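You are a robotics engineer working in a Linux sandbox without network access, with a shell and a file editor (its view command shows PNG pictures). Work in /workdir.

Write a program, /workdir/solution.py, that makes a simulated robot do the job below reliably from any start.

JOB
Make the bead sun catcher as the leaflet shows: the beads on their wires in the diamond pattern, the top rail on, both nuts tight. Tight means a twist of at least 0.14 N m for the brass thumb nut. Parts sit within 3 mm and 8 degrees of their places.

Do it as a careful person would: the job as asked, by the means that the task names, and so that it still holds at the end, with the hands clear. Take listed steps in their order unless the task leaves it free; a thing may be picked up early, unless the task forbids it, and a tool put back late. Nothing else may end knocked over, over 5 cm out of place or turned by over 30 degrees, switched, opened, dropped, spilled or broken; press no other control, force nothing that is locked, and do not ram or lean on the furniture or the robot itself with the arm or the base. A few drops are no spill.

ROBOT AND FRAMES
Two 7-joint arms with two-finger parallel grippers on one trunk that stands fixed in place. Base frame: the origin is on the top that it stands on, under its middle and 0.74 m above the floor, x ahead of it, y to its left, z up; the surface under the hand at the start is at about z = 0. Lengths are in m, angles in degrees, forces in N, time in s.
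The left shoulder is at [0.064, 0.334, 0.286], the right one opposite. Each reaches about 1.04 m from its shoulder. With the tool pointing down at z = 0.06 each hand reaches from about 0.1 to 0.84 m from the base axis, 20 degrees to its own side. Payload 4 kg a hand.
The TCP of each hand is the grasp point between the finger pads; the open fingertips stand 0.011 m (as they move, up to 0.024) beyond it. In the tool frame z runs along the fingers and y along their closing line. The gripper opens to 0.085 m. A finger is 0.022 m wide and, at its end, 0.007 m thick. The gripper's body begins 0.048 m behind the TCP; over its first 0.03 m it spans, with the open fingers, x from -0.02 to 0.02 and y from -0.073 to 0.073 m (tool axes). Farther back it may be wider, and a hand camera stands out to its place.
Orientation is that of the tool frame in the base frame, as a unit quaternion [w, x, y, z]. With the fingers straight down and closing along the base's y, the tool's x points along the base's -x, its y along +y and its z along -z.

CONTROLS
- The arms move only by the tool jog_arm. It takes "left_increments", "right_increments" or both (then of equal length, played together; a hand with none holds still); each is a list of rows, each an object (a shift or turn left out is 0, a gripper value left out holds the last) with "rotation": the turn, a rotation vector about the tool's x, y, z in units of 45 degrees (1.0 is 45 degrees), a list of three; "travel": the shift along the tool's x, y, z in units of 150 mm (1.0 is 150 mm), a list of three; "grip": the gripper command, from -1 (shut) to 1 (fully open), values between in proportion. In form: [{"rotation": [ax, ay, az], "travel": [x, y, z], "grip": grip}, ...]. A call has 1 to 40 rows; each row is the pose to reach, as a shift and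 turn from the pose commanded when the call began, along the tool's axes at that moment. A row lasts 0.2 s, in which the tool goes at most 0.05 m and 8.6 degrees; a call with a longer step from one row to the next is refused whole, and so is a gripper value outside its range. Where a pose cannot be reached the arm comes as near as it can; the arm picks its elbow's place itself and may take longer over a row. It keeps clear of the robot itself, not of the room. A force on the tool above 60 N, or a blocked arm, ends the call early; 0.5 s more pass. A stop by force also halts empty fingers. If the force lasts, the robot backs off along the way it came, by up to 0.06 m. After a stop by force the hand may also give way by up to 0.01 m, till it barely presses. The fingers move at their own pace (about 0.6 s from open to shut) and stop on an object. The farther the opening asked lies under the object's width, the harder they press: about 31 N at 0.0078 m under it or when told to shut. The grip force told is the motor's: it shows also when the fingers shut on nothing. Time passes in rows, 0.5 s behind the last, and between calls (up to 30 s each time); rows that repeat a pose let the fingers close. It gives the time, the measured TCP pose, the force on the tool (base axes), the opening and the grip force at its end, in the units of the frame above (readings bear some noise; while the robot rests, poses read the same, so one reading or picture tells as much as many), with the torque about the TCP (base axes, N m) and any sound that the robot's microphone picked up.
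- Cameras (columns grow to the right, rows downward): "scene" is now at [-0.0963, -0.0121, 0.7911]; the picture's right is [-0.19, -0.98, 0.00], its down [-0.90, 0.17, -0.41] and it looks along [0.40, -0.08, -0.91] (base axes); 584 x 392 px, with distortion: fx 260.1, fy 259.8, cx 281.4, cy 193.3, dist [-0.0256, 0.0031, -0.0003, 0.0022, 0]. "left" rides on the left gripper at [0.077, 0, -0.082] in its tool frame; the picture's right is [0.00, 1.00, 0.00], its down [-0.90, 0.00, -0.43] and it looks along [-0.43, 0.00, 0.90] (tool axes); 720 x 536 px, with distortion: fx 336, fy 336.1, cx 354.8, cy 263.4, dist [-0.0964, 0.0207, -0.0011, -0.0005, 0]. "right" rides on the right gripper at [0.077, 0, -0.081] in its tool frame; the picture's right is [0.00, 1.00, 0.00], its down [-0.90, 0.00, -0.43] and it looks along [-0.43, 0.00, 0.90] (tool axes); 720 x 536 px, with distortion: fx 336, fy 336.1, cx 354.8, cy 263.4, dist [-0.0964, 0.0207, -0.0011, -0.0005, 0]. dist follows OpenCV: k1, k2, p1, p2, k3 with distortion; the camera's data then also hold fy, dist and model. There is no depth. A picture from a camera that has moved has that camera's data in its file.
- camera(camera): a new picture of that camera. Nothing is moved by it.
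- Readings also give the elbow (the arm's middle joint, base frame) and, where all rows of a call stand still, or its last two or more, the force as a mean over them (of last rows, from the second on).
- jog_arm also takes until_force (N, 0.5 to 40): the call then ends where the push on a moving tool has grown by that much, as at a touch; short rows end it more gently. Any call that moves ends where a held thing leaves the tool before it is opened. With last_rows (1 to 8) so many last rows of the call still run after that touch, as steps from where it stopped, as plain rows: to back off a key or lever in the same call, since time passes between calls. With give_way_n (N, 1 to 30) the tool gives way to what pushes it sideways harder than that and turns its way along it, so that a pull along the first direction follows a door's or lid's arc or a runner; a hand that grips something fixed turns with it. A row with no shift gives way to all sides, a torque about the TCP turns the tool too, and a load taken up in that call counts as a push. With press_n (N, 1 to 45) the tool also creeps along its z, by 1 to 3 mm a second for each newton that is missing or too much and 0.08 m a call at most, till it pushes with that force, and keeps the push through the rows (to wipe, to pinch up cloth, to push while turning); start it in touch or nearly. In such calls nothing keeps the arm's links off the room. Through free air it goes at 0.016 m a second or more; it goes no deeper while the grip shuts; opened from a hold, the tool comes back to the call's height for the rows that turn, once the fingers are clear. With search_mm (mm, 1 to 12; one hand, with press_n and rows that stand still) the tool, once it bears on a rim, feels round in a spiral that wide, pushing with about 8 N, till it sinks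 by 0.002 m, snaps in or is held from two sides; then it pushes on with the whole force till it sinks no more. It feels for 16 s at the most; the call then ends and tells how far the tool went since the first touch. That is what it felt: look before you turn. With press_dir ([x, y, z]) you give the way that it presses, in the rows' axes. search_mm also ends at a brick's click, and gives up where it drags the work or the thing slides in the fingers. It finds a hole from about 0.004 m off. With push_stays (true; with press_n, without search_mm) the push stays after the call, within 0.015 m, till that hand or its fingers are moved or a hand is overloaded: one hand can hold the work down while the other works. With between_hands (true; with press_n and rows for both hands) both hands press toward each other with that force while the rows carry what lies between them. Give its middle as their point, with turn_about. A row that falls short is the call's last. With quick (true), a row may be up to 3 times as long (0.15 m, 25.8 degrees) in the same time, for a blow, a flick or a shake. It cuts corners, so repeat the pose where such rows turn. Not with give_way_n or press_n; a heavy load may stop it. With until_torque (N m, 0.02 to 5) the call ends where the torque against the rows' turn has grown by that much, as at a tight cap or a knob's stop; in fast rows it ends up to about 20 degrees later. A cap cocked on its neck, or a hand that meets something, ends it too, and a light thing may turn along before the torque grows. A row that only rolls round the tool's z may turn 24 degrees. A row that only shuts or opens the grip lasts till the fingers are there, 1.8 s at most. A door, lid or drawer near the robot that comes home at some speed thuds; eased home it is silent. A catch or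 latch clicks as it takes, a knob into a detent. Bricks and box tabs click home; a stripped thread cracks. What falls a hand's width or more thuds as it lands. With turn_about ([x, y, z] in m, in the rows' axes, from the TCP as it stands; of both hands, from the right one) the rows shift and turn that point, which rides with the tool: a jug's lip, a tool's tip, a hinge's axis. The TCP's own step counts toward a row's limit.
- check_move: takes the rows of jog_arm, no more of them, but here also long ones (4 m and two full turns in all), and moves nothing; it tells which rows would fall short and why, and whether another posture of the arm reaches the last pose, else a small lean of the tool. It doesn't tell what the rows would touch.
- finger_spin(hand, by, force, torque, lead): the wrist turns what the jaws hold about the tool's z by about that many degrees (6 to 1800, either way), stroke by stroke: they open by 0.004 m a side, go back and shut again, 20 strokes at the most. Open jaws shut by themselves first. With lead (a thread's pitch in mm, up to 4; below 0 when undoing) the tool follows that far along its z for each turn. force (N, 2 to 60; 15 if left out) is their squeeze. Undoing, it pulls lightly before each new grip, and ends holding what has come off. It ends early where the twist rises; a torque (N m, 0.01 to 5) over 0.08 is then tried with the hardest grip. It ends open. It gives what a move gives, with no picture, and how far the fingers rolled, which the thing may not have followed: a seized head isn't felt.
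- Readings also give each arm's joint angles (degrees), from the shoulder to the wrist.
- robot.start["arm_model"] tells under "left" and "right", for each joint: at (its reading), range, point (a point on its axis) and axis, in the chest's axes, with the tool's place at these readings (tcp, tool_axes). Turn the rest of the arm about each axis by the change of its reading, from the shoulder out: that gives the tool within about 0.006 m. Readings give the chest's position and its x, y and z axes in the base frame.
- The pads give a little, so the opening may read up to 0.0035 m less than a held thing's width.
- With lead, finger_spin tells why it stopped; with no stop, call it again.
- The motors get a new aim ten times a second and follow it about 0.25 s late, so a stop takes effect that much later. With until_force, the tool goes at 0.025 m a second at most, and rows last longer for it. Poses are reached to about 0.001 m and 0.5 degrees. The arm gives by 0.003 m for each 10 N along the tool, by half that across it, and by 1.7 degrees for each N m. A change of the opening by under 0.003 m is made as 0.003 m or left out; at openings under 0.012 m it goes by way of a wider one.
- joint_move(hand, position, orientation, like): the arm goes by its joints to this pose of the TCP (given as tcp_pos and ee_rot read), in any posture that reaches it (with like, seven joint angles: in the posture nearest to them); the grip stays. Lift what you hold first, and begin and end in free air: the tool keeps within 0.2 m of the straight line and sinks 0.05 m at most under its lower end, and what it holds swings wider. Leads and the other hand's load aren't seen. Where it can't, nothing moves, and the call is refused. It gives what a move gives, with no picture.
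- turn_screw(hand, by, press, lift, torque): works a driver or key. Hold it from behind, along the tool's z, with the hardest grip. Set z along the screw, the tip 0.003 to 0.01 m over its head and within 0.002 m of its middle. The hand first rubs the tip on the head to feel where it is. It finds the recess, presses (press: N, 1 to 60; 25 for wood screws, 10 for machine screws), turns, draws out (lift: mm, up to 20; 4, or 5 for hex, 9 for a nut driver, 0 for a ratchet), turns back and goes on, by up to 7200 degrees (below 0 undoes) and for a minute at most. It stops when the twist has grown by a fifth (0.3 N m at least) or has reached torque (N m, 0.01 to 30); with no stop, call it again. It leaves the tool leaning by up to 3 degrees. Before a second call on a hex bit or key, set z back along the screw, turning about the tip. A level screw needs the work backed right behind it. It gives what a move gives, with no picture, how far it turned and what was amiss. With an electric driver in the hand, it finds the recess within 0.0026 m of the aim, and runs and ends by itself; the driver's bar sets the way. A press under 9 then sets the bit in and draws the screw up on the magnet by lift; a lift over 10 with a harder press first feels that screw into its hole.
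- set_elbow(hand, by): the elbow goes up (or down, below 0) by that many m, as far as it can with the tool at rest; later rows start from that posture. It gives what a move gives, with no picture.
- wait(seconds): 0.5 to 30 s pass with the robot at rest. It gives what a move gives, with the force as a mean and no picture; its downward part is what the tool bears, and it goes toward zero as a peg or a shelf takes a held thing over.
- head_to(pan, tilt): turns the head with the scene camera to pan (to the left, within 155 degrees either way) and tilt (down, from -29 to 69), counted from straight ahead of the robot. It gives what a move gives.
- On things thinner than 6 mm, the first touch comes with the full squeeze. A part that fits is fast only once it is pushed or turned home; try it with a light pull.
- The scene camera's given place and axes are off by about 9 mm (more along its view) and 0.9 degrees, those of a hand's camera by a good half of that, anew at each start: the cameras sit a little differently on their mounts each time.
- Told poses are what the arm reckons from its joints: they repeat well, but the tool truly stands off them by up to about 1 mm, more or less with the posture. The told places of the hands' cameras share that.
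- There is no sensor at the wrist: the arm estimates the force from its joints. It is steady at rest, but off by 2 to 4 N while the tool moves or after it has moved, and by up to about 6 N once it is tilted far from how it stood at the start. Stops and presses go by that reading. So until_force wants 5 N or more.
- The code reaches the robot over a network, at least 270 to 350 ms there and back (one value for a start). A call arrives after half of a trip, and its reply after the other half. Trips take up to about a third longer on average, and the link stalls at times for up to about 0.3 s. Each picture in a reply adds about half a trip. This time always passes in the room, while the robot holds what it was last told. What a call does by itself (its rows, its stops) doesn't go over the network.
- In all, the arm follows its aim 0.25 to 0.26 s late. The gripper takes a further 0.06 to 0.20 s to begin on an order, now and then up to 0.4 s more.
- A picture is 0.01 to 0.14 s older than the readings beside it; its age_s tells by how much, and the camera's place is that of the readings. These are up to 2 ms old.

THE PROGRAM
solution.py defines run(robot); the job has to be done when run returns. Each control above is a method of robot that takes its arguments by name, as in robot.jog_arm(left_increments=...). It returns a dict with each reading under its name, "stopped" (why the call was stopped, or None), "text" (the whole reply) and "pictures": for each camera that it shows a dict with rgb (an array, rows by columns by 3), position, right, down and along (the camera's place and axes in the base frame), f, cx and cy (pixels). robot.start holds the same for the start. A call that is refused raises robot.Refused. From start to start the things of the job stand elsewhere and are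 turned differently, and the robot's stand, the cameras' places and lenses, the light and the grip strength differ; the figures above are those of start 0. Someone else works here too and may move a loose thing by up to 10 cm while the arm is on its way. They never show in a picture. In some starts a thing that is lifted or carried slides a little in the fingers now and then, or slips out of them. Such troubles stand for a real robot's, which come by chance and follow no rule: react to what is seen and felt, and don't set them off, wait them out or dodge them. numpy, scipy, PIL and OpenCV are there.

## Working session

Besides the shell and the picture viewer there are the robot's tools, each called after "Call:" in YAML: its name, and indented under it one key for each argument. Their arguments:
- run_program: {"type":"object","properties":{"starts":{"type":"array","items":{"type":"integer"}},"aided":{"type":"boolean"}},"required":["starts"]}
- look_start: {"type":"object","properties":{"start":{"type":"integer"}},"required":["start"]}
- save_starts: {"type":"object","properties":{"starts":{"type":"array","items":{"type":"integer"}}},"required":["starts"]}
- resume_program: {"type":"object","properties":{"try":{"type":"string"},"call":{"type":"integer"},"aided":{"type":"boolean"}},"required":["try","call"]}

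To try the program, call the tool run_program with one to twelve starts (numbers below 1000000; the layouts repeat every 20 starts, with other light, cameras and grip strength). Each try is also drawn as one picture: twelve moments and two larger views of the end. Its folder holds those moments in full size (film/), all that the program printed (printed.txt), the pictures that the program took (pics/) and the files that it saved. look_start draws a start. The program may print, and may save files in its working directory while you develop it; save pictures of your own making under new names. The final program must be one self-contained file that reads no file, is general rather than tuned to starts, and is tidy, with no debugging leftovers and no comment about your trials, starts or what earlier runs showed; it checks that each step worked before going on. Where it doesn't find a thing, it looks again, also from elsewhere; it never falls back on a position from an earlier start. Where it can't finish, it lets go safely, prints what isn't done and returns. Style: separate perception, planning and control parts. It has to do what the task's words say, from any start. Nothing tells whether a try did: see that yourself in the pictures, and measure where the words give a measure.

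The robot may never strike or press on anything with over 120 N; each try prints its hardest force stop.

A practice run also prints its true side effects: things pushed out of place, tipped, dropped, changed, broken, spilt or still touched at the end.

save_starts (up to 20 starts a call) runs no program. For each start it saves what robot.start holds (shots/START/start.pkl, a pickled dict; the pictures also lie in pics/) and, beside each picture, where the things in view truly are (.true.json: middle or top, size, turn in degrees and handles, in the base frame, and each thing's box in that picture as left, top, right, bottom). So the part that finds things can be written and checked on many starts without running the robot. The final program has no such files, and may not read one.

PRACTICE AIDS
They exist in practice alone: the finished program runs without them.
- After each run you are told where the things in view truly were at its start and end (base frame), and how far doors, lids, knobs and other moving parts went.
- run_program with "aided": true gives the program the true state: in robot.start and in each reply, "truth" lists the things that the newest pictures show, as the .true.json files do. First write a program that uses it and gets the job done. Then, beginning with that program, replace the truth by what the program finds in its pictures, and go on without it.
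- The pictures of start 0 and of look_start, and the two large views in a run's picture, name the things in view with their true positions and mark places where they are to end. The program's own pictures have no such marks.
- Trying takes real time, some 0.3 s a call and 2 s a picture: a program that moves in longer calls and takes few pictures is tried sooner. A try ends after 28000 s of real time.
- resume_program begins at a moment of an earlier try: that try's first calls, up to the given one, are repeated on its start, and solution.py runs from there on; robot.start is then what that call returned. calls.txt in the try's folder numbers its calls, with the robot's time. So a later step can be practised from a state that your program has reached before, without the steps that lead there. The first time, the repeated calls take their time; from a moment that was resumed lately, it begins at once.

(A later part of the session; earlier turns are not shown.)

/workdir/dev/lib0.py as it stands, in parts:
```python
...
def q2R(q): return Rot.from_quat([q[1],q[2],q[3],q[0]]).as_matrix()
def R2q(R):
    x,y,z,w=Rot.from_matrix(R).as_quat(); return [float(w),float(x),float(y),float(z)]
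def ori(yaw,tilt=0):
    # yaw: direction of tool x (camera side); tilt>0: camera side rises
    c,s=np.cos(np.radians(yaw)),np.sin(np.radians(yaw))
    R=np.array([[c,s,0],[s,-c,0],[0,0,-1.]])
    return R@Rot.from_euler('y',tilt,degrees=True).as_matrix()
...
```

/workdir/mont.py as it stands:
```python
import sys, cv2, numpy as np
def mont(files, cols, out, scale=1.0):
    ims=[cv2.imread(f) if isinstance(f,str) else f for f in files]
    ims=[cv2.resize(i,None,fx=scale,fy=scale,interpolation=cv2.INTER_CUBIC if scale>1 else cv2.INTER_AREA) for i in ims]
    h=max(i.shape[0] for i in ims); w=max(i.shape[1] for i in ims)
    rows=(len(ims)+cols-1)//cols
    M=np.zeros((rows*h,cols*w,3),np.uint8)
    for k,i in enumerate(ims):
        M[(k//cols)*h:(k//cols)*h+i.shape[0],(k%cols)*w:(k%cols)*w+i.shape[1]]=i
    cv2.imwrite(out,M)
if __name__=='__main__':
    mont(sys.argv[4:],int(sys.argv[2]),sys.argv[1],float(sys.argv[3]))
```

Call:
run_program:
  starts: [7]
  aided: true

```text
start 7: the program ran to its end; ended at 36 s after 26 calls; force stops 0; side effects: none; picture: runs/003_start7/film.png
truly, at the start (base frame, m): sun catcher base middle [0.35, 0.007, 0.068], turned -90.0 degrees; blue resin bead middle [0.175, -0.288, 0.011], turned 71.0 degrees; white resin bead middle [0.237, 0.123, 0.021], turned 47.0 degrees; red resin bead middle [0.291, -0.326, 0.012], turned -174.0 degrees; white resin bead middle [0.323, 0.244, 0.021], turned 21.0 degrees; blue resin bead middle [0.463, 0.305, 0.021], turned 35.0 degrees; white resin bead middle [0.214, -0.207, 0.021], turned -162.0 degrees; red resin bead middle [0.175, 0.132, 0.011], turned -105.0 degrees; yellow resin bead middle [0.423, 0.052, 0.021], turned -76.0 degrees; red resin bead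 middle [0.417, 0.275, 0.021], turned -130.0 degrees; white resin bead middle [0.361, -0.234, 0.021], turned 89.0 degrees; blue resin bead middle [0.461, 0.201, 0.021], turned -178.0 degrees; white resin bead middle [0.235, -0.354, 0.011], turned 80.0 degrees; red resin bead middle [0.255, 0.273, 0.021], turned -50.0 degrees; white resin bead middle [0.373, -0.321, 0.011], turned 152.0 degrees; blue resin bead middle [0.178, 0.189, 0.011], turned 163.0 degrees
truly, at the end (base frame, m): sun catcher base middle [0.35, 0.007, 0.068], turned -90.0 degrees; blue resin bead middle [0.175, -0.288, 0.011], turned 71.0 degrees; white resin bead middle [0.237, 0.123, 0.021], turned 47.0 degrees; red resin bead middle [0.291, -0.326, 0.012], turned -174.0 degrees; white resin bead middle [0.323, 0.244, 0.021], turned 21.0 degrees; blue resin bead middle [0.463, 0.305, 0.021], turned 35.0 degrees; white resin bead middle [0.214, -0.207, 0.021], turned -162.0 degrees; red resin bead middle [0.175, 0.132, 0.011], turned -105.0 degrees; yellow resin bead middle [0.423, 0.052, 0.021], turned -76.0 degrees; red resin bead middle [0.417, 0.275, 0.021], turned -130.0 degrees; white resin bead middle [0.361, -0.234, 0.021], turned 89.0 degrees; blue resin bead middle [0.461, 0.201, 0.021], turned -178.0 degrees; white resin bead middle [0.235, -0.354, 0.011], turned 80.0 degrees; red resin bead middle [0.255, 0.273, 0.021], turned -50.0 degrees; white resin bead middle [0.373, -0.321, 0.011], turned 152.0 degrees; blue resin bead middle [0.178, 0.189, 0.011], turned 163.0 degrees
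]}, {'name': 'blue resin bead', 'centre': [0.178, 0.189, 0.011], 'size': [0.024, 0.024, 0.022], 'yaw': 163.0, 'tilt': 0, 'foot_top_z': [0.0, 0.022]}], 'pictures': {}}
go left [0.35  0.007 0.16 ] err [-0.4  0.2 -0.4] 0.2 stop None J [24.1, 31.1, -35.2, 100.7, 21.2, 55.1, 112.4] F [-1.0, -1.2, 1.3] op 0.0853 clk 6.2 pics [] rt 1.3
pic left None rt 1.7
go left [0.35  0.007 0.16 ] err [-0.2 -0.2 -0.5] 0.24 stop None J [17.3, 34.5, -46.4, 100.6, 28.9, 57.4, 150.3] F [-0.5, -0.7, -0.3] op 0.0853 clk 8.8 pics [] rt 1.6
pic left None rt 1.4
go left [0.35  0.007 0.16 ] err [-0.3 -0.1  0.3] 0.23 stop None J [6.0, 50.2, -75.5, 100.1, 51.2, 72.5, 175.5] F [-0.4, -0.3, 1.0] op 0.0853 clk 11.4 pics [] rt 1.4
pic left None rt 1.7
go left [0.35  0.007 0.16 ] err [-0.4 -0.5  0.2] 0.28 stop None J [12.9, 38.6, -56.0, 100.2, 36.3, 61.4, 98.4] F [-1.1, -0.7, -0.1] op 0.0853 clk 15.2 pics [] rt 2.0
go left [0.29  0.007 0.16 ] err [ 0.  -0.8  0.3] 0.24 stop None J [35.8, 25.5, -44.0, 117.6, 50.4, 51.0, 68.3] F [-0.5, -1.0, 0.3] op 0.0853 clk 16.8 pics [] rt 0.9
pic left None rt 1.8
go left [0.31  0.007 0.11 ] err [-0.4  0.2  0.4] 0.31 stop None J [62.9, 31.2, -19.3, 126.9, 75.4, 46.1, 35.2] F [-0.8, -0.7, 1.0] op 0.0853 clk 18.8 pics [] rt 1.7
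pic left None rt 1.5
go left [0.3  0.   0.25] err [-0.1 -0.2  0.2] 0.2 stop None J [13.2, 28.5, -60.9, 96.0, 26.2, 71.3, 100.3] F [-1.0, -0.7, -0.2] op 0.0853 clk 21.4 pics [] rt 1.6
go left [0.32 0.24 0.2 ] err [-0.4  0.2  0. ] 0.16 stop None J [-45.0, 17.2, -76.5, 123.1, 20.7, 54.6, 136.8] F [-1.2, -0.7, 0.7] op 0.0853 clk 23.8 pics [] rt 1.7
go left [0.32 0.24 0.06] err [-0.2 -0.5  0.6] 0.26 stop None J [-13.9, 32.9, -44.3, 135.7, 50.9, 29.4, 107.6] F [-1.1, -0.5, 0.9] op 0.0853 clk 25.6 pics [] rt 1.8
pic left None rt 1.3
pic scene None rt 1.0
go left [0.32 0.24 0.25] err [-0.3 -0.8 -0.6] 0.2 stop None J [-58.9, 12.1, -87.9, 116.8, 13.7, 63.4, 145.0] F [-0.7, -1.0, -0.3] op 0.0853 clk 28.4 pics [] rt 1.3
go right [ 0.29 -0.33  0.06] err [-0.3  0.1 -0.7] 0.0 stop None J [-40.2, 34.5, -54.7, 143.5, 63.8, 31.0, 110.6] F [0.7, 0.7, 0.9] op 0.0853 clk 30.7 pics [] rt 1.4
pic right None rt 1.4
go right [ 0.29 -0.33  0.25] err [ 0.   0.3 -0.7] 0.16 stop None J [-86.8, 26.3, -111.6, 122.8, 26.1, 69.5, 143.3] F [0.0, 1.2, 0.6] op 0.0853 clk 33.2 pics [] rt 1.5
go right [ 0.3 -0.1  0.2] err [-0.3  0.  -0.6] 0.11 stop None J [-6.3, 24.0, -66.1, 114.4, 25.9, 58.2, 107.7] F [-0.7, -0.7, 0.4] op 0.0853 clk 35.8 pics [] rt 2.3
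pic right None rt 1.4
```

```bash
cd /workdir; ls -R runs/003_start7; cut -c1-900 runs/003_start7/printed.txt | head -70; cat runs/003_start7/calls.txt | cut -c1-200 | head
```

```text
runs/003_start7:
calls.txt
film
film.png
log.pkl
pics
printed.txt
solution.py

runs/003_start7/film:
00_0s.png
01_6s.png
02_6s.png
03_11s.png
04_17s.png
05_17s.png
06_24s.png
07_24s.png
08_26s.png
09_33s.png
10_33s.png
11_36s.png

runs/003_start7/pics:
000_left.json
000_left.png
000_right.json
000_right.png
000_scene.json
000_scene.png
003_left.json
003_left.png
007_left.json
007_left.png
009_left.json
009_left.png
012_left.json
012_left.png
016_left.json
016_left.png
018_left.json
018_left.png
023_left.json
023_left.png
024_scene.json
024_scene.png
027_right.json
027_right.png
031_right.json
031_right.png
/workdir/runs/003_start7 ['.link', 'solution.py', 'printed.txt', 'pics'] True 2
['Refused', 'start']
[{'name': 'sun catcher base', 'centre': [0.35, 0.007, 0.068], 'size': [0.24, 0.072, 0.116], 'yaw': -90.0, 'tilt': 0, 'foot_top_z': [0.01, 0.126]}, {'name': 'blue resin bead', 'centre': [0.175, -0.288, 0.011], 'size': [0.024, 0.024, 0.022], 'yaw': 71.0, 'tilt': 0, 'foot_top_z': [0.0, 0.022]}, {'name': 'white resin bead', 'centre': [0.237, 0.123, 0.021], 'size': [0.024, 0.024, 0.022], 'yaw': 47.0, 'tilt': 0, 'foot_top_z': [0.01, 0.032]}, {'name': 'red resin bead', 'centre': [0.291, -0.326, 0.012], 'size': [0.024, 0.024, 0.022], 'yaw': -174.0, 'tilt': 90, 'foot_top_z': [-0.003, 0.027]}, {'name': 'white resin bead', 'centre': [0.323, 0.244, 0.021], 'size': [0.024, 0.024, 0.022], 'yaw': 21.0, 'tilt': 0, 'foot_top_z': [0.01, 0.032]}, {'name': 'blue resin bead', 'centre': [0.463, 0.305, 0.021], 'size': [0.024, 0.024, 0.022], 'yaw': 35.0, 'tilt': 0, 'foot_top_z': [0.01, 0.032]}, {'name': 'white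 
go right [ 0.4  -0.42  0.25] err [-1.1  0.2 -0.6] 0.16 stop None J [-71.1, 34.6, -86.4, 105.6, 35.8, 75.1, 154.9] F [0.4, 1.8, 0.9] op 0.0853 clk 1.9 pics [] rt 1.6
clock: 1.9
left_tcp_pos: [0.4365, 0.1442, 0.262]
left_ee_rot: [-0.001, 0.001, 1.0, 0.0]
left_wrist_force: [-0.7, -1.0, 0.0]
left_torque: [0.12, -0.06, -0.02]
left_opening: 0.0853
left_gripper_force: 0.0
left_joint angles: [1.0, 21.4, -35.1, 92.9, 12.9, 69.9, 141.4]
left_elbow: [0.2112, 0.334, 0.6789]
right_tcp_pos: [0.3989, -0.4198, 0.2494]
right_ee_rot: [0.001, 0.0, 1.0, 0.001]
right_wrist_force: [0.4, 1.8, 0.9]
right_torque: [-0.33, 0.24, -0.05]
right_opening: 0.0853
right_gripper_force: 0.2
right_joint angles: [-71.1, 34.6, -86.4, 105.6, 35.8, 75.1, 154.9]
right_elbow: [0.1252, -0.5549, 0.6361]
right joints allow a turn about the tool's z of: [360.0, -50.0]
chest position: [0.0, -0.0001, 0.2859]
chest axes: [[1.0, -0.0001, 0.0], [0.0001, 1.0, 0.0], [0.0, 0.0, 1.0]]
head pan, tilt: [-12.4, 68.8]
dict_keys(['stopped', 'text', 'clock', 'left_tcp_pos', 'left_ee_rot', 'left_wrist_force', 'left_torque', 'left_opening', 'left_gripper_force', 'left_joint angles', 'left_elbow', 'right_tcp_pos', 'right_ee_rot', 'right_wrist_force', 'right_torque', 'right_opening', 'right_gripper_force', 'right_joint angles', 'right_elbow', "right joints allow a turn about the tool's z of", 'chest position', 'chest axes', 'head pan, tilt', 'truth', 'pictures'])
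go left [0.3  0.   0.25] err [-1.1 -0.1  0.1] 0.16 stop None J [25.4, 21.4, -39.3, 96.4, 14.5, 67.5, 111.8] F [0.0, -0.5, -0.3] op 0.0853 clk 3.9 pics [] rt 1.6
pic left None rt 1.6
taken
dict_keys(['stopped', 'text', 'taken', 'truth', 'pictures'])
{'stopped': None, 'text': 'left hand would fall short: row 5, 6 (row 5: joint 4, 7 at its end (1 is at the shoulder); short by 0.058 m and 26.0 degrees; no clear posture reaches the last pose from here)', 'left hand would fall short': 'row 5, 6 (row 5: joint 4, 7 at its end (1 is at the shoulder); short by 0.058 m and 26.0 degrees; no clear posture reaches the last pose from here)', 'truth': [{'name': 'sun catcher base', 'centre': [0.35, 0.007, 0.068], 'size': [0.24, 0.072, 0.116], 'yaw': -90.0, 'tilt': 0, 'foot_top_z': [0.01, 0.126]}, {'name': 'blue resin bead', 'centre': [0.175, -0.288, 0.011], 'size': [0.024, 0.024, 0.022], 'yaw': 71.0, 'tilt': 0, 'foot_top_z': [0.0, 0.022]}, {'name': 'white resin bead', 'centre': [0.237, 0.123, 0.021], 'size': [0.024, 0.024, 0.022], 'yaw': 47.0, 'tilt': 0, 'foot_top_z': [0.01, 0.032]}, {'name': 'red resin bead', 'centre': [0.291, -0.326, 0.012], 'siz
go left [0.35  0.007 0.16 ] err [-0.4  0.2 -0.4] 0.2 stop None J [24.1, 31.1, -35.2, 100.7, 21.2, 55.1, 112.4] F [-1.0, -1.2, 1.3] op 0.0853 clk 6.2 pics [] rt 1.3
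pic left None rt 1.7
go left [0.35  0.007 0.16 ] err [-0.2 -0.2 -0.5] 0.24 stop None J [17.3, 34.5, -46.4, 100.6, 28.9, 57.4, 150.3] F [-0.5, -0.7, -0.3] op 0.0853 clk 8.8 pics [] rt 1.6
pic left None rt 1.4
go left [0.35  0.007 0.16 ] err [-0.3 -0.1  0.3] 0.23 stop None J [6.0, 50.2, -75.5, 100.1, 51.2, 72.5, 175.5] F [-0.4, -0.3, 1.0] op 0.0853 clk 11.4 pics [] rt 1.4
pic left None rt 1.7
go left [0.35  0.007 0.16 ] err [-0.4 -0.5  0.2] 0.28 stop None J [12.9, 38.6, -56.0, 100.2, 36.3, 61.4, 98.4] F [-1.1, -0.7, -0.1] op 0.0853 clk 15.2 pics [] rt 2.0
go left [0.29  0.007 0.16 ] err [ 0.  -0.8  0.3] 0.24 stop None J [35.8, 25.5, -44.0, 117.6, 50.4, 51.0, 68.3] F [-0.5, -1.0, 0.3] op 0.0853 clk 16.8 pics [] rt 0.9
pic left None rt 1.8
go left [0.31  0.007 0.11 ] err [-0.4  0.2  0.4] 0.31 stop None J [62.9, 31.2, -19.3, 126.9, 75.4, 46.1, 35.2] F [-0.8, -0.7, 1.0] op 0.0853 clk 18.8 pics [] rt 1.7
pic left None rt 1.5
go left [0.3  0.   0.25] err [-0.1 -0.2  0.2] 0.2 stop None J [13.2, 28.5, -60.9, 96.0, 26.2, 71.3, 100.3] F [-1.0, -0.7, -0.2] op 0.0853 clk 21.4 pics [] rt 1.6
go left [0.32 0.24 0.2 ] err [-0.4  0.2  0. ] 0.16 stop None J [-45.0, 17.2, -76.5, 123.1, 20.7, 54.6, 136.8] F [-1.2, -0.7, 0.7] op 0.0853 clk 23.8 pics [] rt 1.7
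go left [0.32 0.24 0.06] err [-0.2 -0.5  0.6] 0.26 stop None J [-13.9, 32.9, -44.3, 135.7, 50.9, 29.4, 107.6] F [-1.1, -0.5, 0.9] op 0.0853 clk 25.6 pics [] rt 1.8
pic left None rt 1.3
pic scene None rt 1.0
go left [0.32 0.24 0.25] err [-0.3 -0.8 -0.6] 0.2 stop None J [-58.9, 12.1, -87.9, 116.8, 13.7, 63.4, 145.0] F [-0.7, -1.0, -0.3] op 0.0853 clk 28.4 pics [] rt 1.3
go right [ 0.29 -0.33  0.06] err [-0.3  0.1 -0.7] 0.0 stop None J [-40.2, 34.5, -54.7, 143.5, 63.8, 31.0, 110.6] F [0.7, 0.7, 0.9] op 0.0853 clk 30.7 pics [] rt 1.4
pic right None rt 1.4
go right [ 0.29 -0.33  0.25] err [ 0.   0.3 -0.7] 0.16 stop None J [-86.8, 26.3, -111.6, 122.8, 26.1, 69.5, 143.3] F [0.0, 1.2, 0.6] op 0.0853 clk 33.2 pics [] rt 1.5
go right [ 0.3 -0.1  0.2] err [-0.3  0.  -0.6] 0.11 stop None J [-6.3, 24.0, -66.1, 114.4, 25.9, 58.2, 107.7] F [-0.7, -0.7, 0.4] op 0.0853 clk 35.8 pics [] rt 2.3
pic right None rt 1.4
1 1.9 s jog_arm
2 3.9 s jog_arm
3 4.2 s camera
4 4.6 s check_move
5 6.2 s jog_arm
6 6.4 s camera
7 8.8 s jog_arm
8 9.0 s camera
9 11.4 s jog_arm
10 11.7 s camera
```

View /workdir/runs/003_start7/film.png

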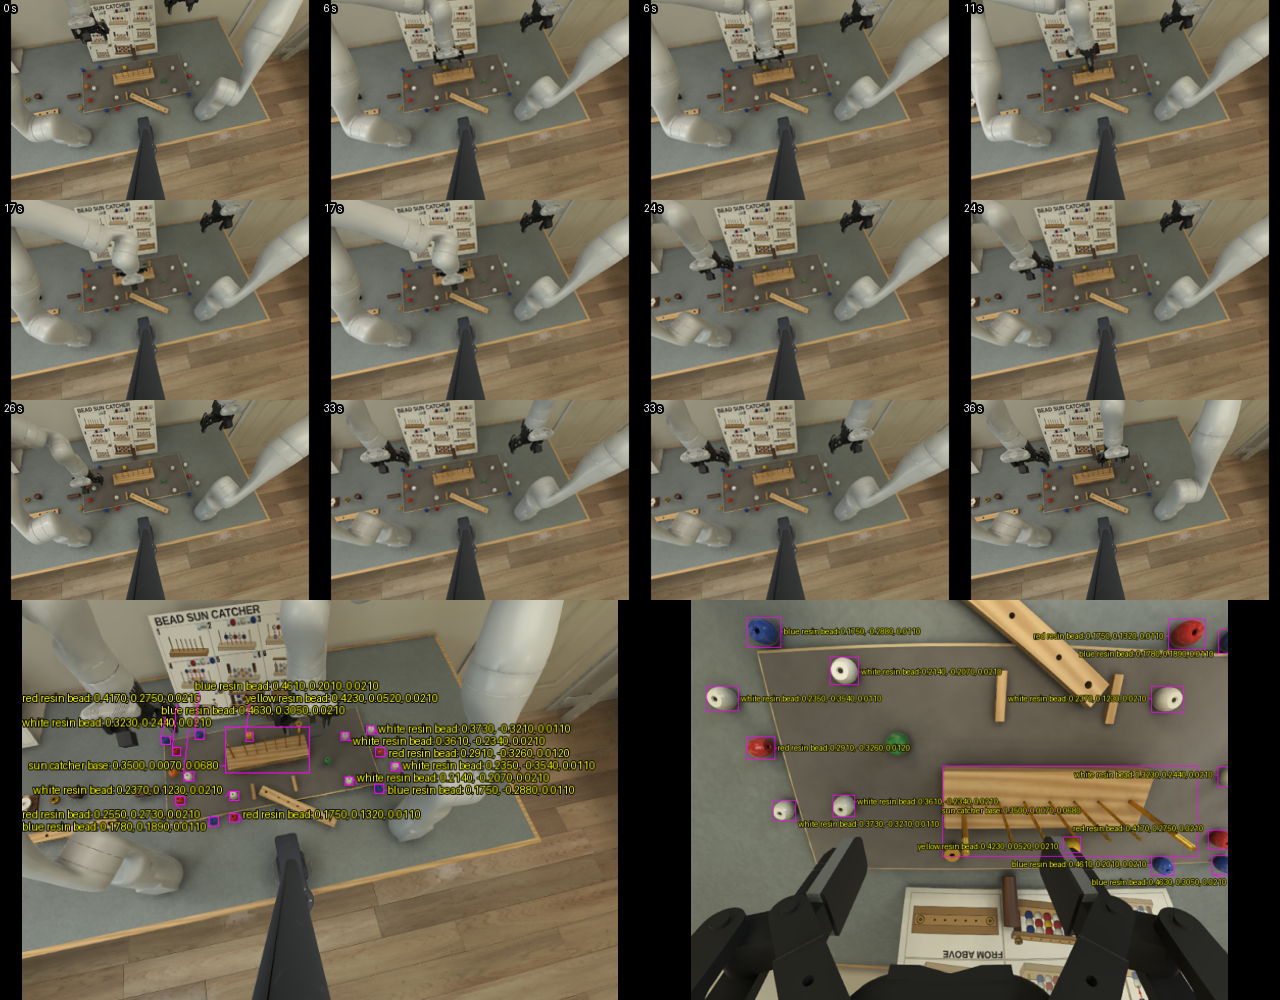

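```bash
cd /workdir; python3 mont.py v/a.png 2 1.3 runs/003_start7/pics/{007,012,016,018,023,027}_*.png
```

```text
(no output)
```

View /workdir/v/a.png

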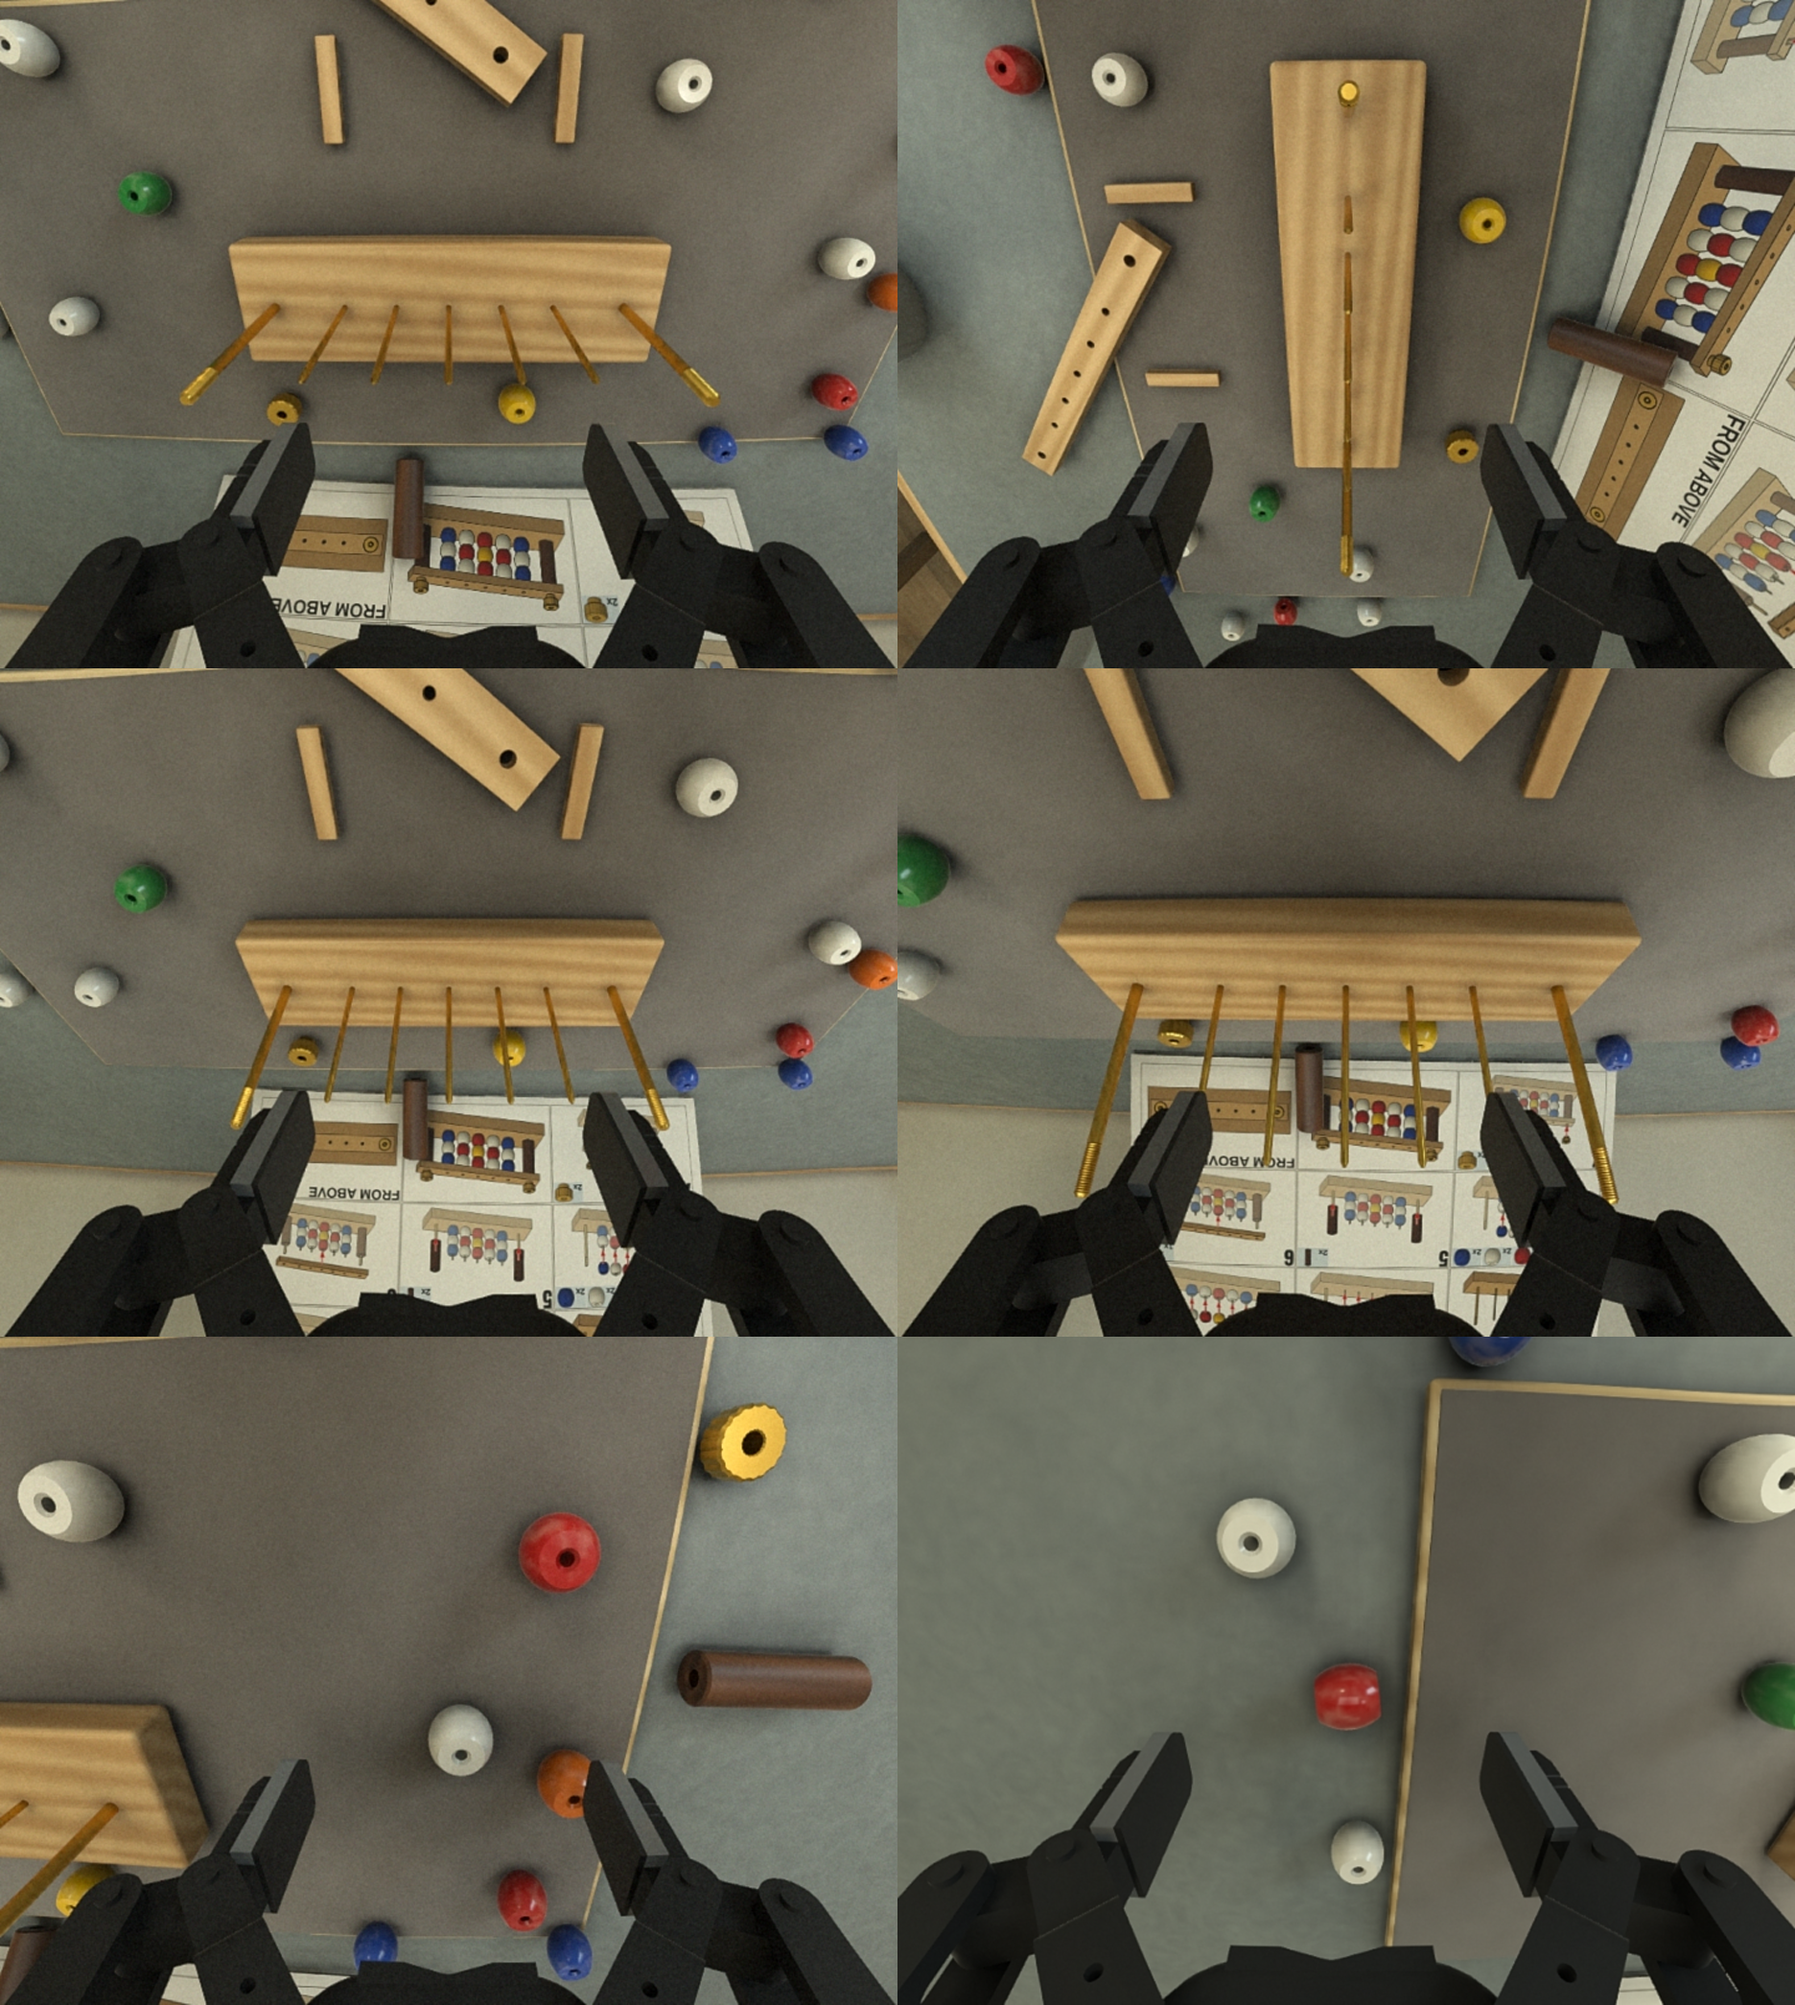

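```bash
cd /workdir; cat > dev/kin0.py <<'E'
import numpy as np
from scipy.spatial.transform import Rotation as Rot
class Kin:
    def __init__(s,model,chest):
        at=np.radians(model['at']); P=np.array(model['point'])+chest; A=np.array(model['axis'])
        s.lim=np.array(model['range'])
        s.shoulder=P[1]; s.l1=np.linalg.norm(P[3]-P[1]); s.l2=np.linalg.norm(P[5]-P[3]); s.l3=np.linalg.norm(np.array(model['tcp'])+chest-P[5])
        R=np.eye(3); ax=[]
        for a,q in zip(A,at):
            ax.append(R.T@a); R=Rot.from_rotvec(a*q).as_matrix()@R
        s.ax=np.array(ax); s.R0=R.T@np.array(model['tool_axes']).T
        s.sign=np.round(s.ax[:,1]+s.ax[:,2])
    def ik(s,p,R,psi):
        psi=np.radians(np.atleast_1d(psi)); w=p-s.l3*R[:,2]; d=w-s.shoulder; L=np.linalg.norm(d); u=d/L
        a=(s.l1**2-s.l2**2+L*L)/(2*L)
        if abs(a)>=s.l1: return None
        up=np.array([0,0,1.])-u[2]*u; up/=np.linalg.norm(up); side=np.cross(up,u)
        n=np.cos(psi)[:,None]*up+np.sin(psi)[:,None]*side
        e=a*u+np.sqrt(s.l1**2-a*a)*n
        z1=e/s.l1; z2=(d-e)/s.l2; y=np.cross(z1,z2); q4=np.arccos((z1*z2).sum(1)); y/=np.linalg.norm(y,axis=1)[:,None]
        R3=np.stack([np.cross(y,z1),y,z1],2); R4=np.stack([np.cross(y,z2),y,z2],2)
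        q=np.c_[Rot.from_matrix(R3).as_euler('ZYZ'),q4,Rot.from_matrix(R4.transpose(0,2,1)@R@s.R0.T).as_euler('ZYZ')]
        return np.degrees(q)*s.sign, e+s.shoulder
E
python3 - <<'E'
import sys,pickle; sys.path.insert(0,'dev')
from kin0 import *; from lib0 import *
np.set_printoptions(precision=3,suppress=True,linewidth=160)
for st in (0,7):
  d=pickle.load(open(f'shots/{st}/start.pkl','rb'))
  for h in('left','right'):
    k=Kin(d['arm_model'][h],np.array(d['chest position']))
    print(h,k.shoulder,k.l1,k.l2,k.l3,k.sign); print(k.ax.T,'\n',k.R0)
    q,e=k.ik(np.array(d[h+'_tcp_pos']),q2R(d[h+'_ee_rot']),np.arange(-60,61,2))
    i=np.argmin(np.linalg.norm(e-d[h+'_elbow'],axis=1)); print(-60+2*i,q[i],d[h+'_joint angles'])
for s in range(20):
  d=pickle.load(open(f'shots/{s}/start.pkl','rb'))
  print(s,d['left_joint angles'],d['right_joint angles'],d['left_ee_rot'],d['right_ee_rot'],[ (round(p['f']),p['rgb'].shape[:2],p['dist'][:2].round(2).tolist()) for p in d['pictures'].values()][1:2])
E
```

```text
left [0.064 0.334 0.286] 0.4207413100706894 0.31453325738306276 0.3095001615508464 [-1.  1.  1.  1.  1.  1.  1.]
[[ 0. -0. -0.  0.  0.  0.  0.]
 [ 0.  1.  0.  1. -0.  1.  0.]
 [-1.  0.  1. -0.  1. -0.  1.]] 
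 [[-1.  0.  0.]
 [-0. -1.  0.]
 [ 0.  0.  1.]]
0 [ 41.801  31.171  -0.     53.502   0.001  95.332 138.084] [42.1, 31.2, 2.0, 53.5, -1.1, 95.4, 139.5]
right [ 0.063 -0.334  0.286] 0.42081922484601386 0.31439785304610457 0.3095001615508463 [ 1.  1. -1.  1. -1.  1. -1.]
[[ 0.  0.  0. -0.  0. -0. -0.]
 [ 0.  1.  0.  1. -0.  1. -0.]
 [ 1.  0. -1. -0. -1. -0. -1.]] 
 [[-1.  0.  0.]
 [-0. -1.  0.]
 [ 0.  0.  1.]]
26 [  37.277   22.113   64.125   92.096  -20.114   78.522 -150.526] [38.7, 21.3, 66.8, 93.0, -19.9, 78.9, -149.3]
left [0.06  0.335 0.286] 0.42083465874378745 0.31444023279472366 0.30950080775338856 [-1.  1.  1.  1.  1.  1.  1.]
[[ 0.  0.  0.  0. -0.  0. -0.]
 [ 0.  1. -0.  1. -0.  1.  0.]
 [-1.  0.  1.  0.  1.  0.  1.]] 
 [[-1. -0. -0.]
 [ 0. -1.  0.]
 [-0.  0.  1.]]
14 [  1.858  20.606 -34.719  93.411  12.253  69.94  141.017] [1.0, 21.5, -35.1, 92.8, 12.9, 69.9, 141.4]
right [ 0.057 -0.334  0.286] 0.4208655961230378 0.31438613200966736 0.30950025848131363 [ 1.  1. -1.  1. -1.  1. -1.]
[[ 0.  0. -0.  0. -0.  0. -0.]
 [ 0.  1.  0.  1.  0.  1. -0.]
 [ 1.  0. -1.  0. -1. -0. -1.]] 
 [[-1. -0.  0.]
 [ 0. -1.  0.]
 [ 0.  0.  1.]]
-42 [-36.215  32.291 -77.569  85.241  31.475  87.454 139.266] [-35.4, 33.7, -76.5, 84.5, 32.7, 87.2, 139.6]
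0 [42.1, 31.2, 2.0, 53.5, -1.1, 95.4, 139.5] [38.7, 21.3, 66.8, 93.0, -19.9, 78.9, -149.3] [0.0, -0.001, 1.0, 0.0] [0.0, -0.002, 1.0, -0.001] [(336, (536, 720), [-0.1, 0.02])]
1 [1.1, 22.5, -36.9, 91.5, 14.1, 70.7, 139.5] [-35.1, 33.6, -76.3, 84.5, 32.6, 87.0, 139.6] [0.001, 0.001, 1.0, 0.0] [0.001, -0.001, 1.0, 0.0] [(336, (536, 720), [-0.1, 0.02])]
2 [28.9, 24.0, -9.7, 65.6, 3.9, 90.6, 142.3] [-47.3, 41.4, -89.6, 96.5, 41.7, 84.8, 133.3] [0.0, 0.0, 1.0, 0.0] [0.0, 0.0, 1.0, 0.0] [(336, (536, 720), [-0.1, 0.02])]
3 [4.3, 21.5, -32.6, 90.0, 11.9, 72.1, 141.2] [-40.8, 32.0, -79.8, 84.3, 31.4, 89.4, 142.5] [-0.001, -0.001, 1.0, 0.0] [0.0, 0.0, 1.0, 0.0] [(336, (536, 720), [-0.1, 0.02])]
4 [-3.1, 23.1, -44.7, 86.5, 16.4, 77.2, 137.0] [-35.6, 32.9, -72.3, 89.7, 31.6, 80.7, 140.7] [0.0, -0.001, 1.0, 0.0] [0.0, 0.0, 1.0, 0.0] [(336, (536, 720), [-0.1, 0.02])]
5 [19.8, 22.9, -20.1, 73.1, 7.7, 85.3, 141.0] [-49.9, 41.0, -91.6, 96.4, 41.1, 86.2, 134.4] [0.0, 0.0, 1.0, 0.0] [0.0, 0.0, 1.0, 0.0] [(336, (536, 720), [-0.1, 0.02])]
6 [19.3, 22.4, -20.2, 73.4, 7.6, 85.4, 141.4] [25.6, 27.9, 60.2, 77.5, -23.9, 87.9, -147.6] [0.0, 0.0, 1.0, 0.0] [0.0, -0.001, 1.0, -0.001] [(336, (536, 720), [-0.1, 0.02])]
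7 [1.0, 21.5, -35.1, 92.8, 12.9, 69.9, 141.4] [-35.4, 33.7, -76.5, 84.5, 32.7, 87.2, 139.6] [-0.001, 0.001, 1.0, 0.0] [0.0, 0.0, 1.0, 0.0] [(336, (536, 720), [-0.1, 0.02])]
8 [5.7, 23.0, -34.7, 85.3, 13.3, 75.9, 138.5] [-33.9, 33.0, -71.0, 88.9, 31.5, 80.7, 140.5] [0.0, 0.0, 1.0, 0.0] [0.001, 0.0, 1.0, 0.0] [(336, (536, 720), [-0.1, 0.02])]
9 [30.0, 42.6, -14.3, 47.7, 9.7, 90.5, 139.3] [-128.4, -46.6, -76.9, 101.5, -45.1, 91.3, -124.1] [0.001, -0.002, 1.0, 0.0] [0.001, -0.001, 1.0, 0.0] [(336, (536, 720), [-0.1, 0.02])]
10 [-40.5, 33.7, -75.2, 93.5, 33.0, 78.9, 140.6] [14.5, 25.5, -26.8, 84.4, 11.7, 72.8, 137.6] [-0.001, -0.004, 1.0, -0.001] [0.0, -0.001, 1.0, 0.0] [(336, (536, 720), [-0.1, 0.02])]
11 [1.8, 20.2, -35.8, 85.3, 11.9, 78.4, 141.6] [117.5, -30.5, 71.5, 99.6, 28.9, 90.8, 132.0] [-0.001, -0.001, 1.0, 0.0] [0.001, -0.002, 1.0, 0.0] [(336, (536, 720), [-0.1, 0.02])]
12 [31.5, 32.1, 60.7, 83.9, -28.0, 80.3, -149.9] [26.8, 12.1, -15.1, 86.1, 3.2, 82.2, 138.0] [0.0, 0.0, 1.0, 0.0] [0.0, 0.0, 1.0, 0.0] [(336, (536, 720), [-0.1, 0.02])]
13 [3.6, 19.2, -32.0, 86.9, 10.3, 76.8, 143.5] [-9.0, 20.9, -44.3, 96.8, 15.6, 68.6, 141.0] [0.0, 0.0, 1.0, 0.0] [0.0, -0.001, 1.0, 0.0] [(336, (536, 720), [-0.1, 0.02])]
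14 [30.7, 25.6, -9.5, 63.1, 4.1, 91.5, 140.8] [40.2, 27.7, 70.2, 89.6, -26.2, 81.1, -148.0] [0.001, 0.0, 1.0, 0.0] [0.001, 0.0, 1.0, -0.001] [(336, (536, 720), [-0.1, 0.02])]
15 [-3.0, 15.6, -35.8, 83.9, 9.1, 83.4, 147.4] [-7.1, 21.8, -43.4, 96.0, 15.9, 68.6, 139.9] [0.001, 0.002, 1.0, 0.0] [0.0, 0.0, 1.0, 0.0] [(336, (536, 720), [-0.1, 0.02])]
16 [-1.1, 15.8, -33.4, 85.7, 8.7, 81.1, 147.3] [-3.6, 19.2, -41.2, 84.7, 12.7, 80.7, 142.0] [0.0, -0.001, 1.0, 0.0] [0.001, 0.0, 1.0, 0.001] [(336, (536, 720), [-0.1, 0.02])]
17 [37.0, 51.0, -16.1, 33.1, 12.5, 96.9, 134.2] [-4.3, 5.3, 30.3, 92.0, -2.6, 83.4, -145.2] [0.0, 0.0, 1.0, 0.0] [0.0, 0.0, 1.0, -0.001] [(336, (536, 720), [-0.1, 0.02])]
18 [16.0, 9.1, -23.6, 88.3, 3.7, 83.4, 140.2] [-4.0, 19.4, -39.3, 91.4, 12.8, 73.8, 142.7] [0.0, -0.001, 1.0, 0.0] [0.0, -0.001, 1.0, -0.001] [(336, (536, 720), [-0.1, 0.02])]
19 [8.0, 18.6, -26.0, 86.6, 8.2, 76.7, 145.3] [-31.9, 34.3, -69.7, 90.3, 32.7, 78.5, 138.8] [-0.001, -0.001, 1.0, 0.0] [0.0, 0.0, 1.0, 0.0] [(336, (536, 720), [-0.1, 0.02])]
```

```bash
cd /workdir; cat > dev/lib1.py <<'E'
import sys; sys.path.insert(0,'/workdir/dev')
from lib0 import *
from kin0 import Kin
class D:
    """poses as (x,y,z,yaw,tilt), yaw unwrapped"""
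    def __init__(s,robot):
        s.r=robot; s.last=robot.start; s.log=[]; s.cur={}
        s.k={h:Kin(robot.start['arm_model'][h],np.array(robot.start['chest position'])) for h in('left','right')}
        for h in s.k:
            s.cur[h]=np.r_[s.last[h+'_tcp_pos'],180,0]
        s.R0={h:q2R(s.last[h+'_ee_rot']) for h in s.k}
    def rows(s,h,t,n,grip=None):
        c=s.cur[h]; R0=s.R0.get(h,None)
        if R0 is None: R0=ori(*c[3:])
        out=[]
        for k in range(1,n+1):
            u=c+(t-c)*k/n
            out.append({'travel':(R0.T@(u[:3]-c[:3])/0.15).tolist(),'rotation':(Rot.from_matrix(R0.T@ori(*u[3:])).as_rotvec(degrees=True)/45).tolist()})
            if grip is not None: out[-1]['grip']=grip
        return out
    def go(s,hold=1,step=0.045,grip=None,**kw):
        T={h:np.array(kw.pop(h),float) for h in('left','right') if h in kw}
        n=max(int(max(1,np.ceil(np.linalg.norm(t[:3]-s.cur[h][:3])/step),np.ceil(np.linalg.norm(t[3:]-s.cur[h][3:])/8.3))) for h,t in T.items())
        a={}
        for h,t in T.items():
            r=s.rows(h,t,n,grip); a[h+'_increments']=r+[r[-1]]*hold
        t0=time.time(); s.last=s.r.jog_arm(**a,**kw)
        for h,t in T.items():
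            s.cur[h]=t; s.R0.pop(h,None); s.show(h,t0)
            if s.last['stopped']: s.cur[h]=np.r_[s.last[h+'_tcp_pos'],t[3:]]
        return s.last
    def show(s,h,t0):
        t=s.cur[h]; L=s.last
        print(h,t.round(4).tolist(),'err',np.round((L[h+'_tcp_pos']-t[:3])*1000,1),round(np.degrees(Rot.from_matrix(ori(*t[3:]).T@q2R(L[h+'_ee_rot'])).magnitude()),2),'stop',L['stopped'],'J',L[h+'_joint angles'],'F',L[h+'_wrist_force'],'op',L[h+'_opening'],L[h+'_gripper_force'],'clk',L['clock'],'rt %.1f'%(time.time()-t0),flush=True)
        extra=[l for l in L['text'].split('\n') if not l.startswith(('clock','left_','right_','chest','head'))]
        if extra: print('   ',extra)
    def jm(s,h,t):
        t=np.array(t,float); R=ori(*t[3:]); q,e=s.k[h].ik(t[:3],R,0); t0=time.time()
        s.last=s.r.joint_move(hand=h,position=t[:3].tolist(),orientation=R2q(R),like=q[0].tolist())
        s.cur[h]=t; s.R0.pop(h,None); print('jm like',q[0].round(0)); s.show(h,t0)
    def pic(s,c,tag=''):
        r=s.r.camera(camera=c); s.log.append(dict(cam=c,tag=tag,pic=r['pictures'][c],truth=r.get('truth'),read={k:v for k,v in s.last.items() if k not in('pictures','truth')})); return r
    def home(s):
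        s.go(left=[0.36,0.26,0.38,180,0],right=[0.36,-0.26,0.38,180,0])
        for h,g in(('left',1),('right',-1)):
            try: s.jm(h,[0.36,g*0.26,0.38,-g*90,0])
            except s.r.Refused as e: print('REFUSED',h,e); raise
E
cat > solution.py <<'E'
import sys; sys.path.insert(0,'/workdir/dev')
from lib1 import *
def run(robot):
    print('T0',time.time())
    d=D(robot); d.home()
    def both(x,y,z,yaw,tilt,tag):
        d.go(left=[x,y,z,-yaw,tilt],right=[x,-y,z,yaw,tilt],hold=2); d.pic('left',tag); d.pic('right',tag)
    d.pic('scene')
    both(0.35,0.35,0.26,90,0,'A')
    both(0.40,0.20,0.26,0,0,'B')
    both(0.30,0.15,0.21,0,-15,'D')
    both(0.33,0.20,0.22,90,15,'F')
    both(0.32,0.15,0.22,180,0,'C')
    pickle.dump(d.log,open('log.pkl','wb'))
    print('T1',time.time())
E
```

```text
(no output)
```

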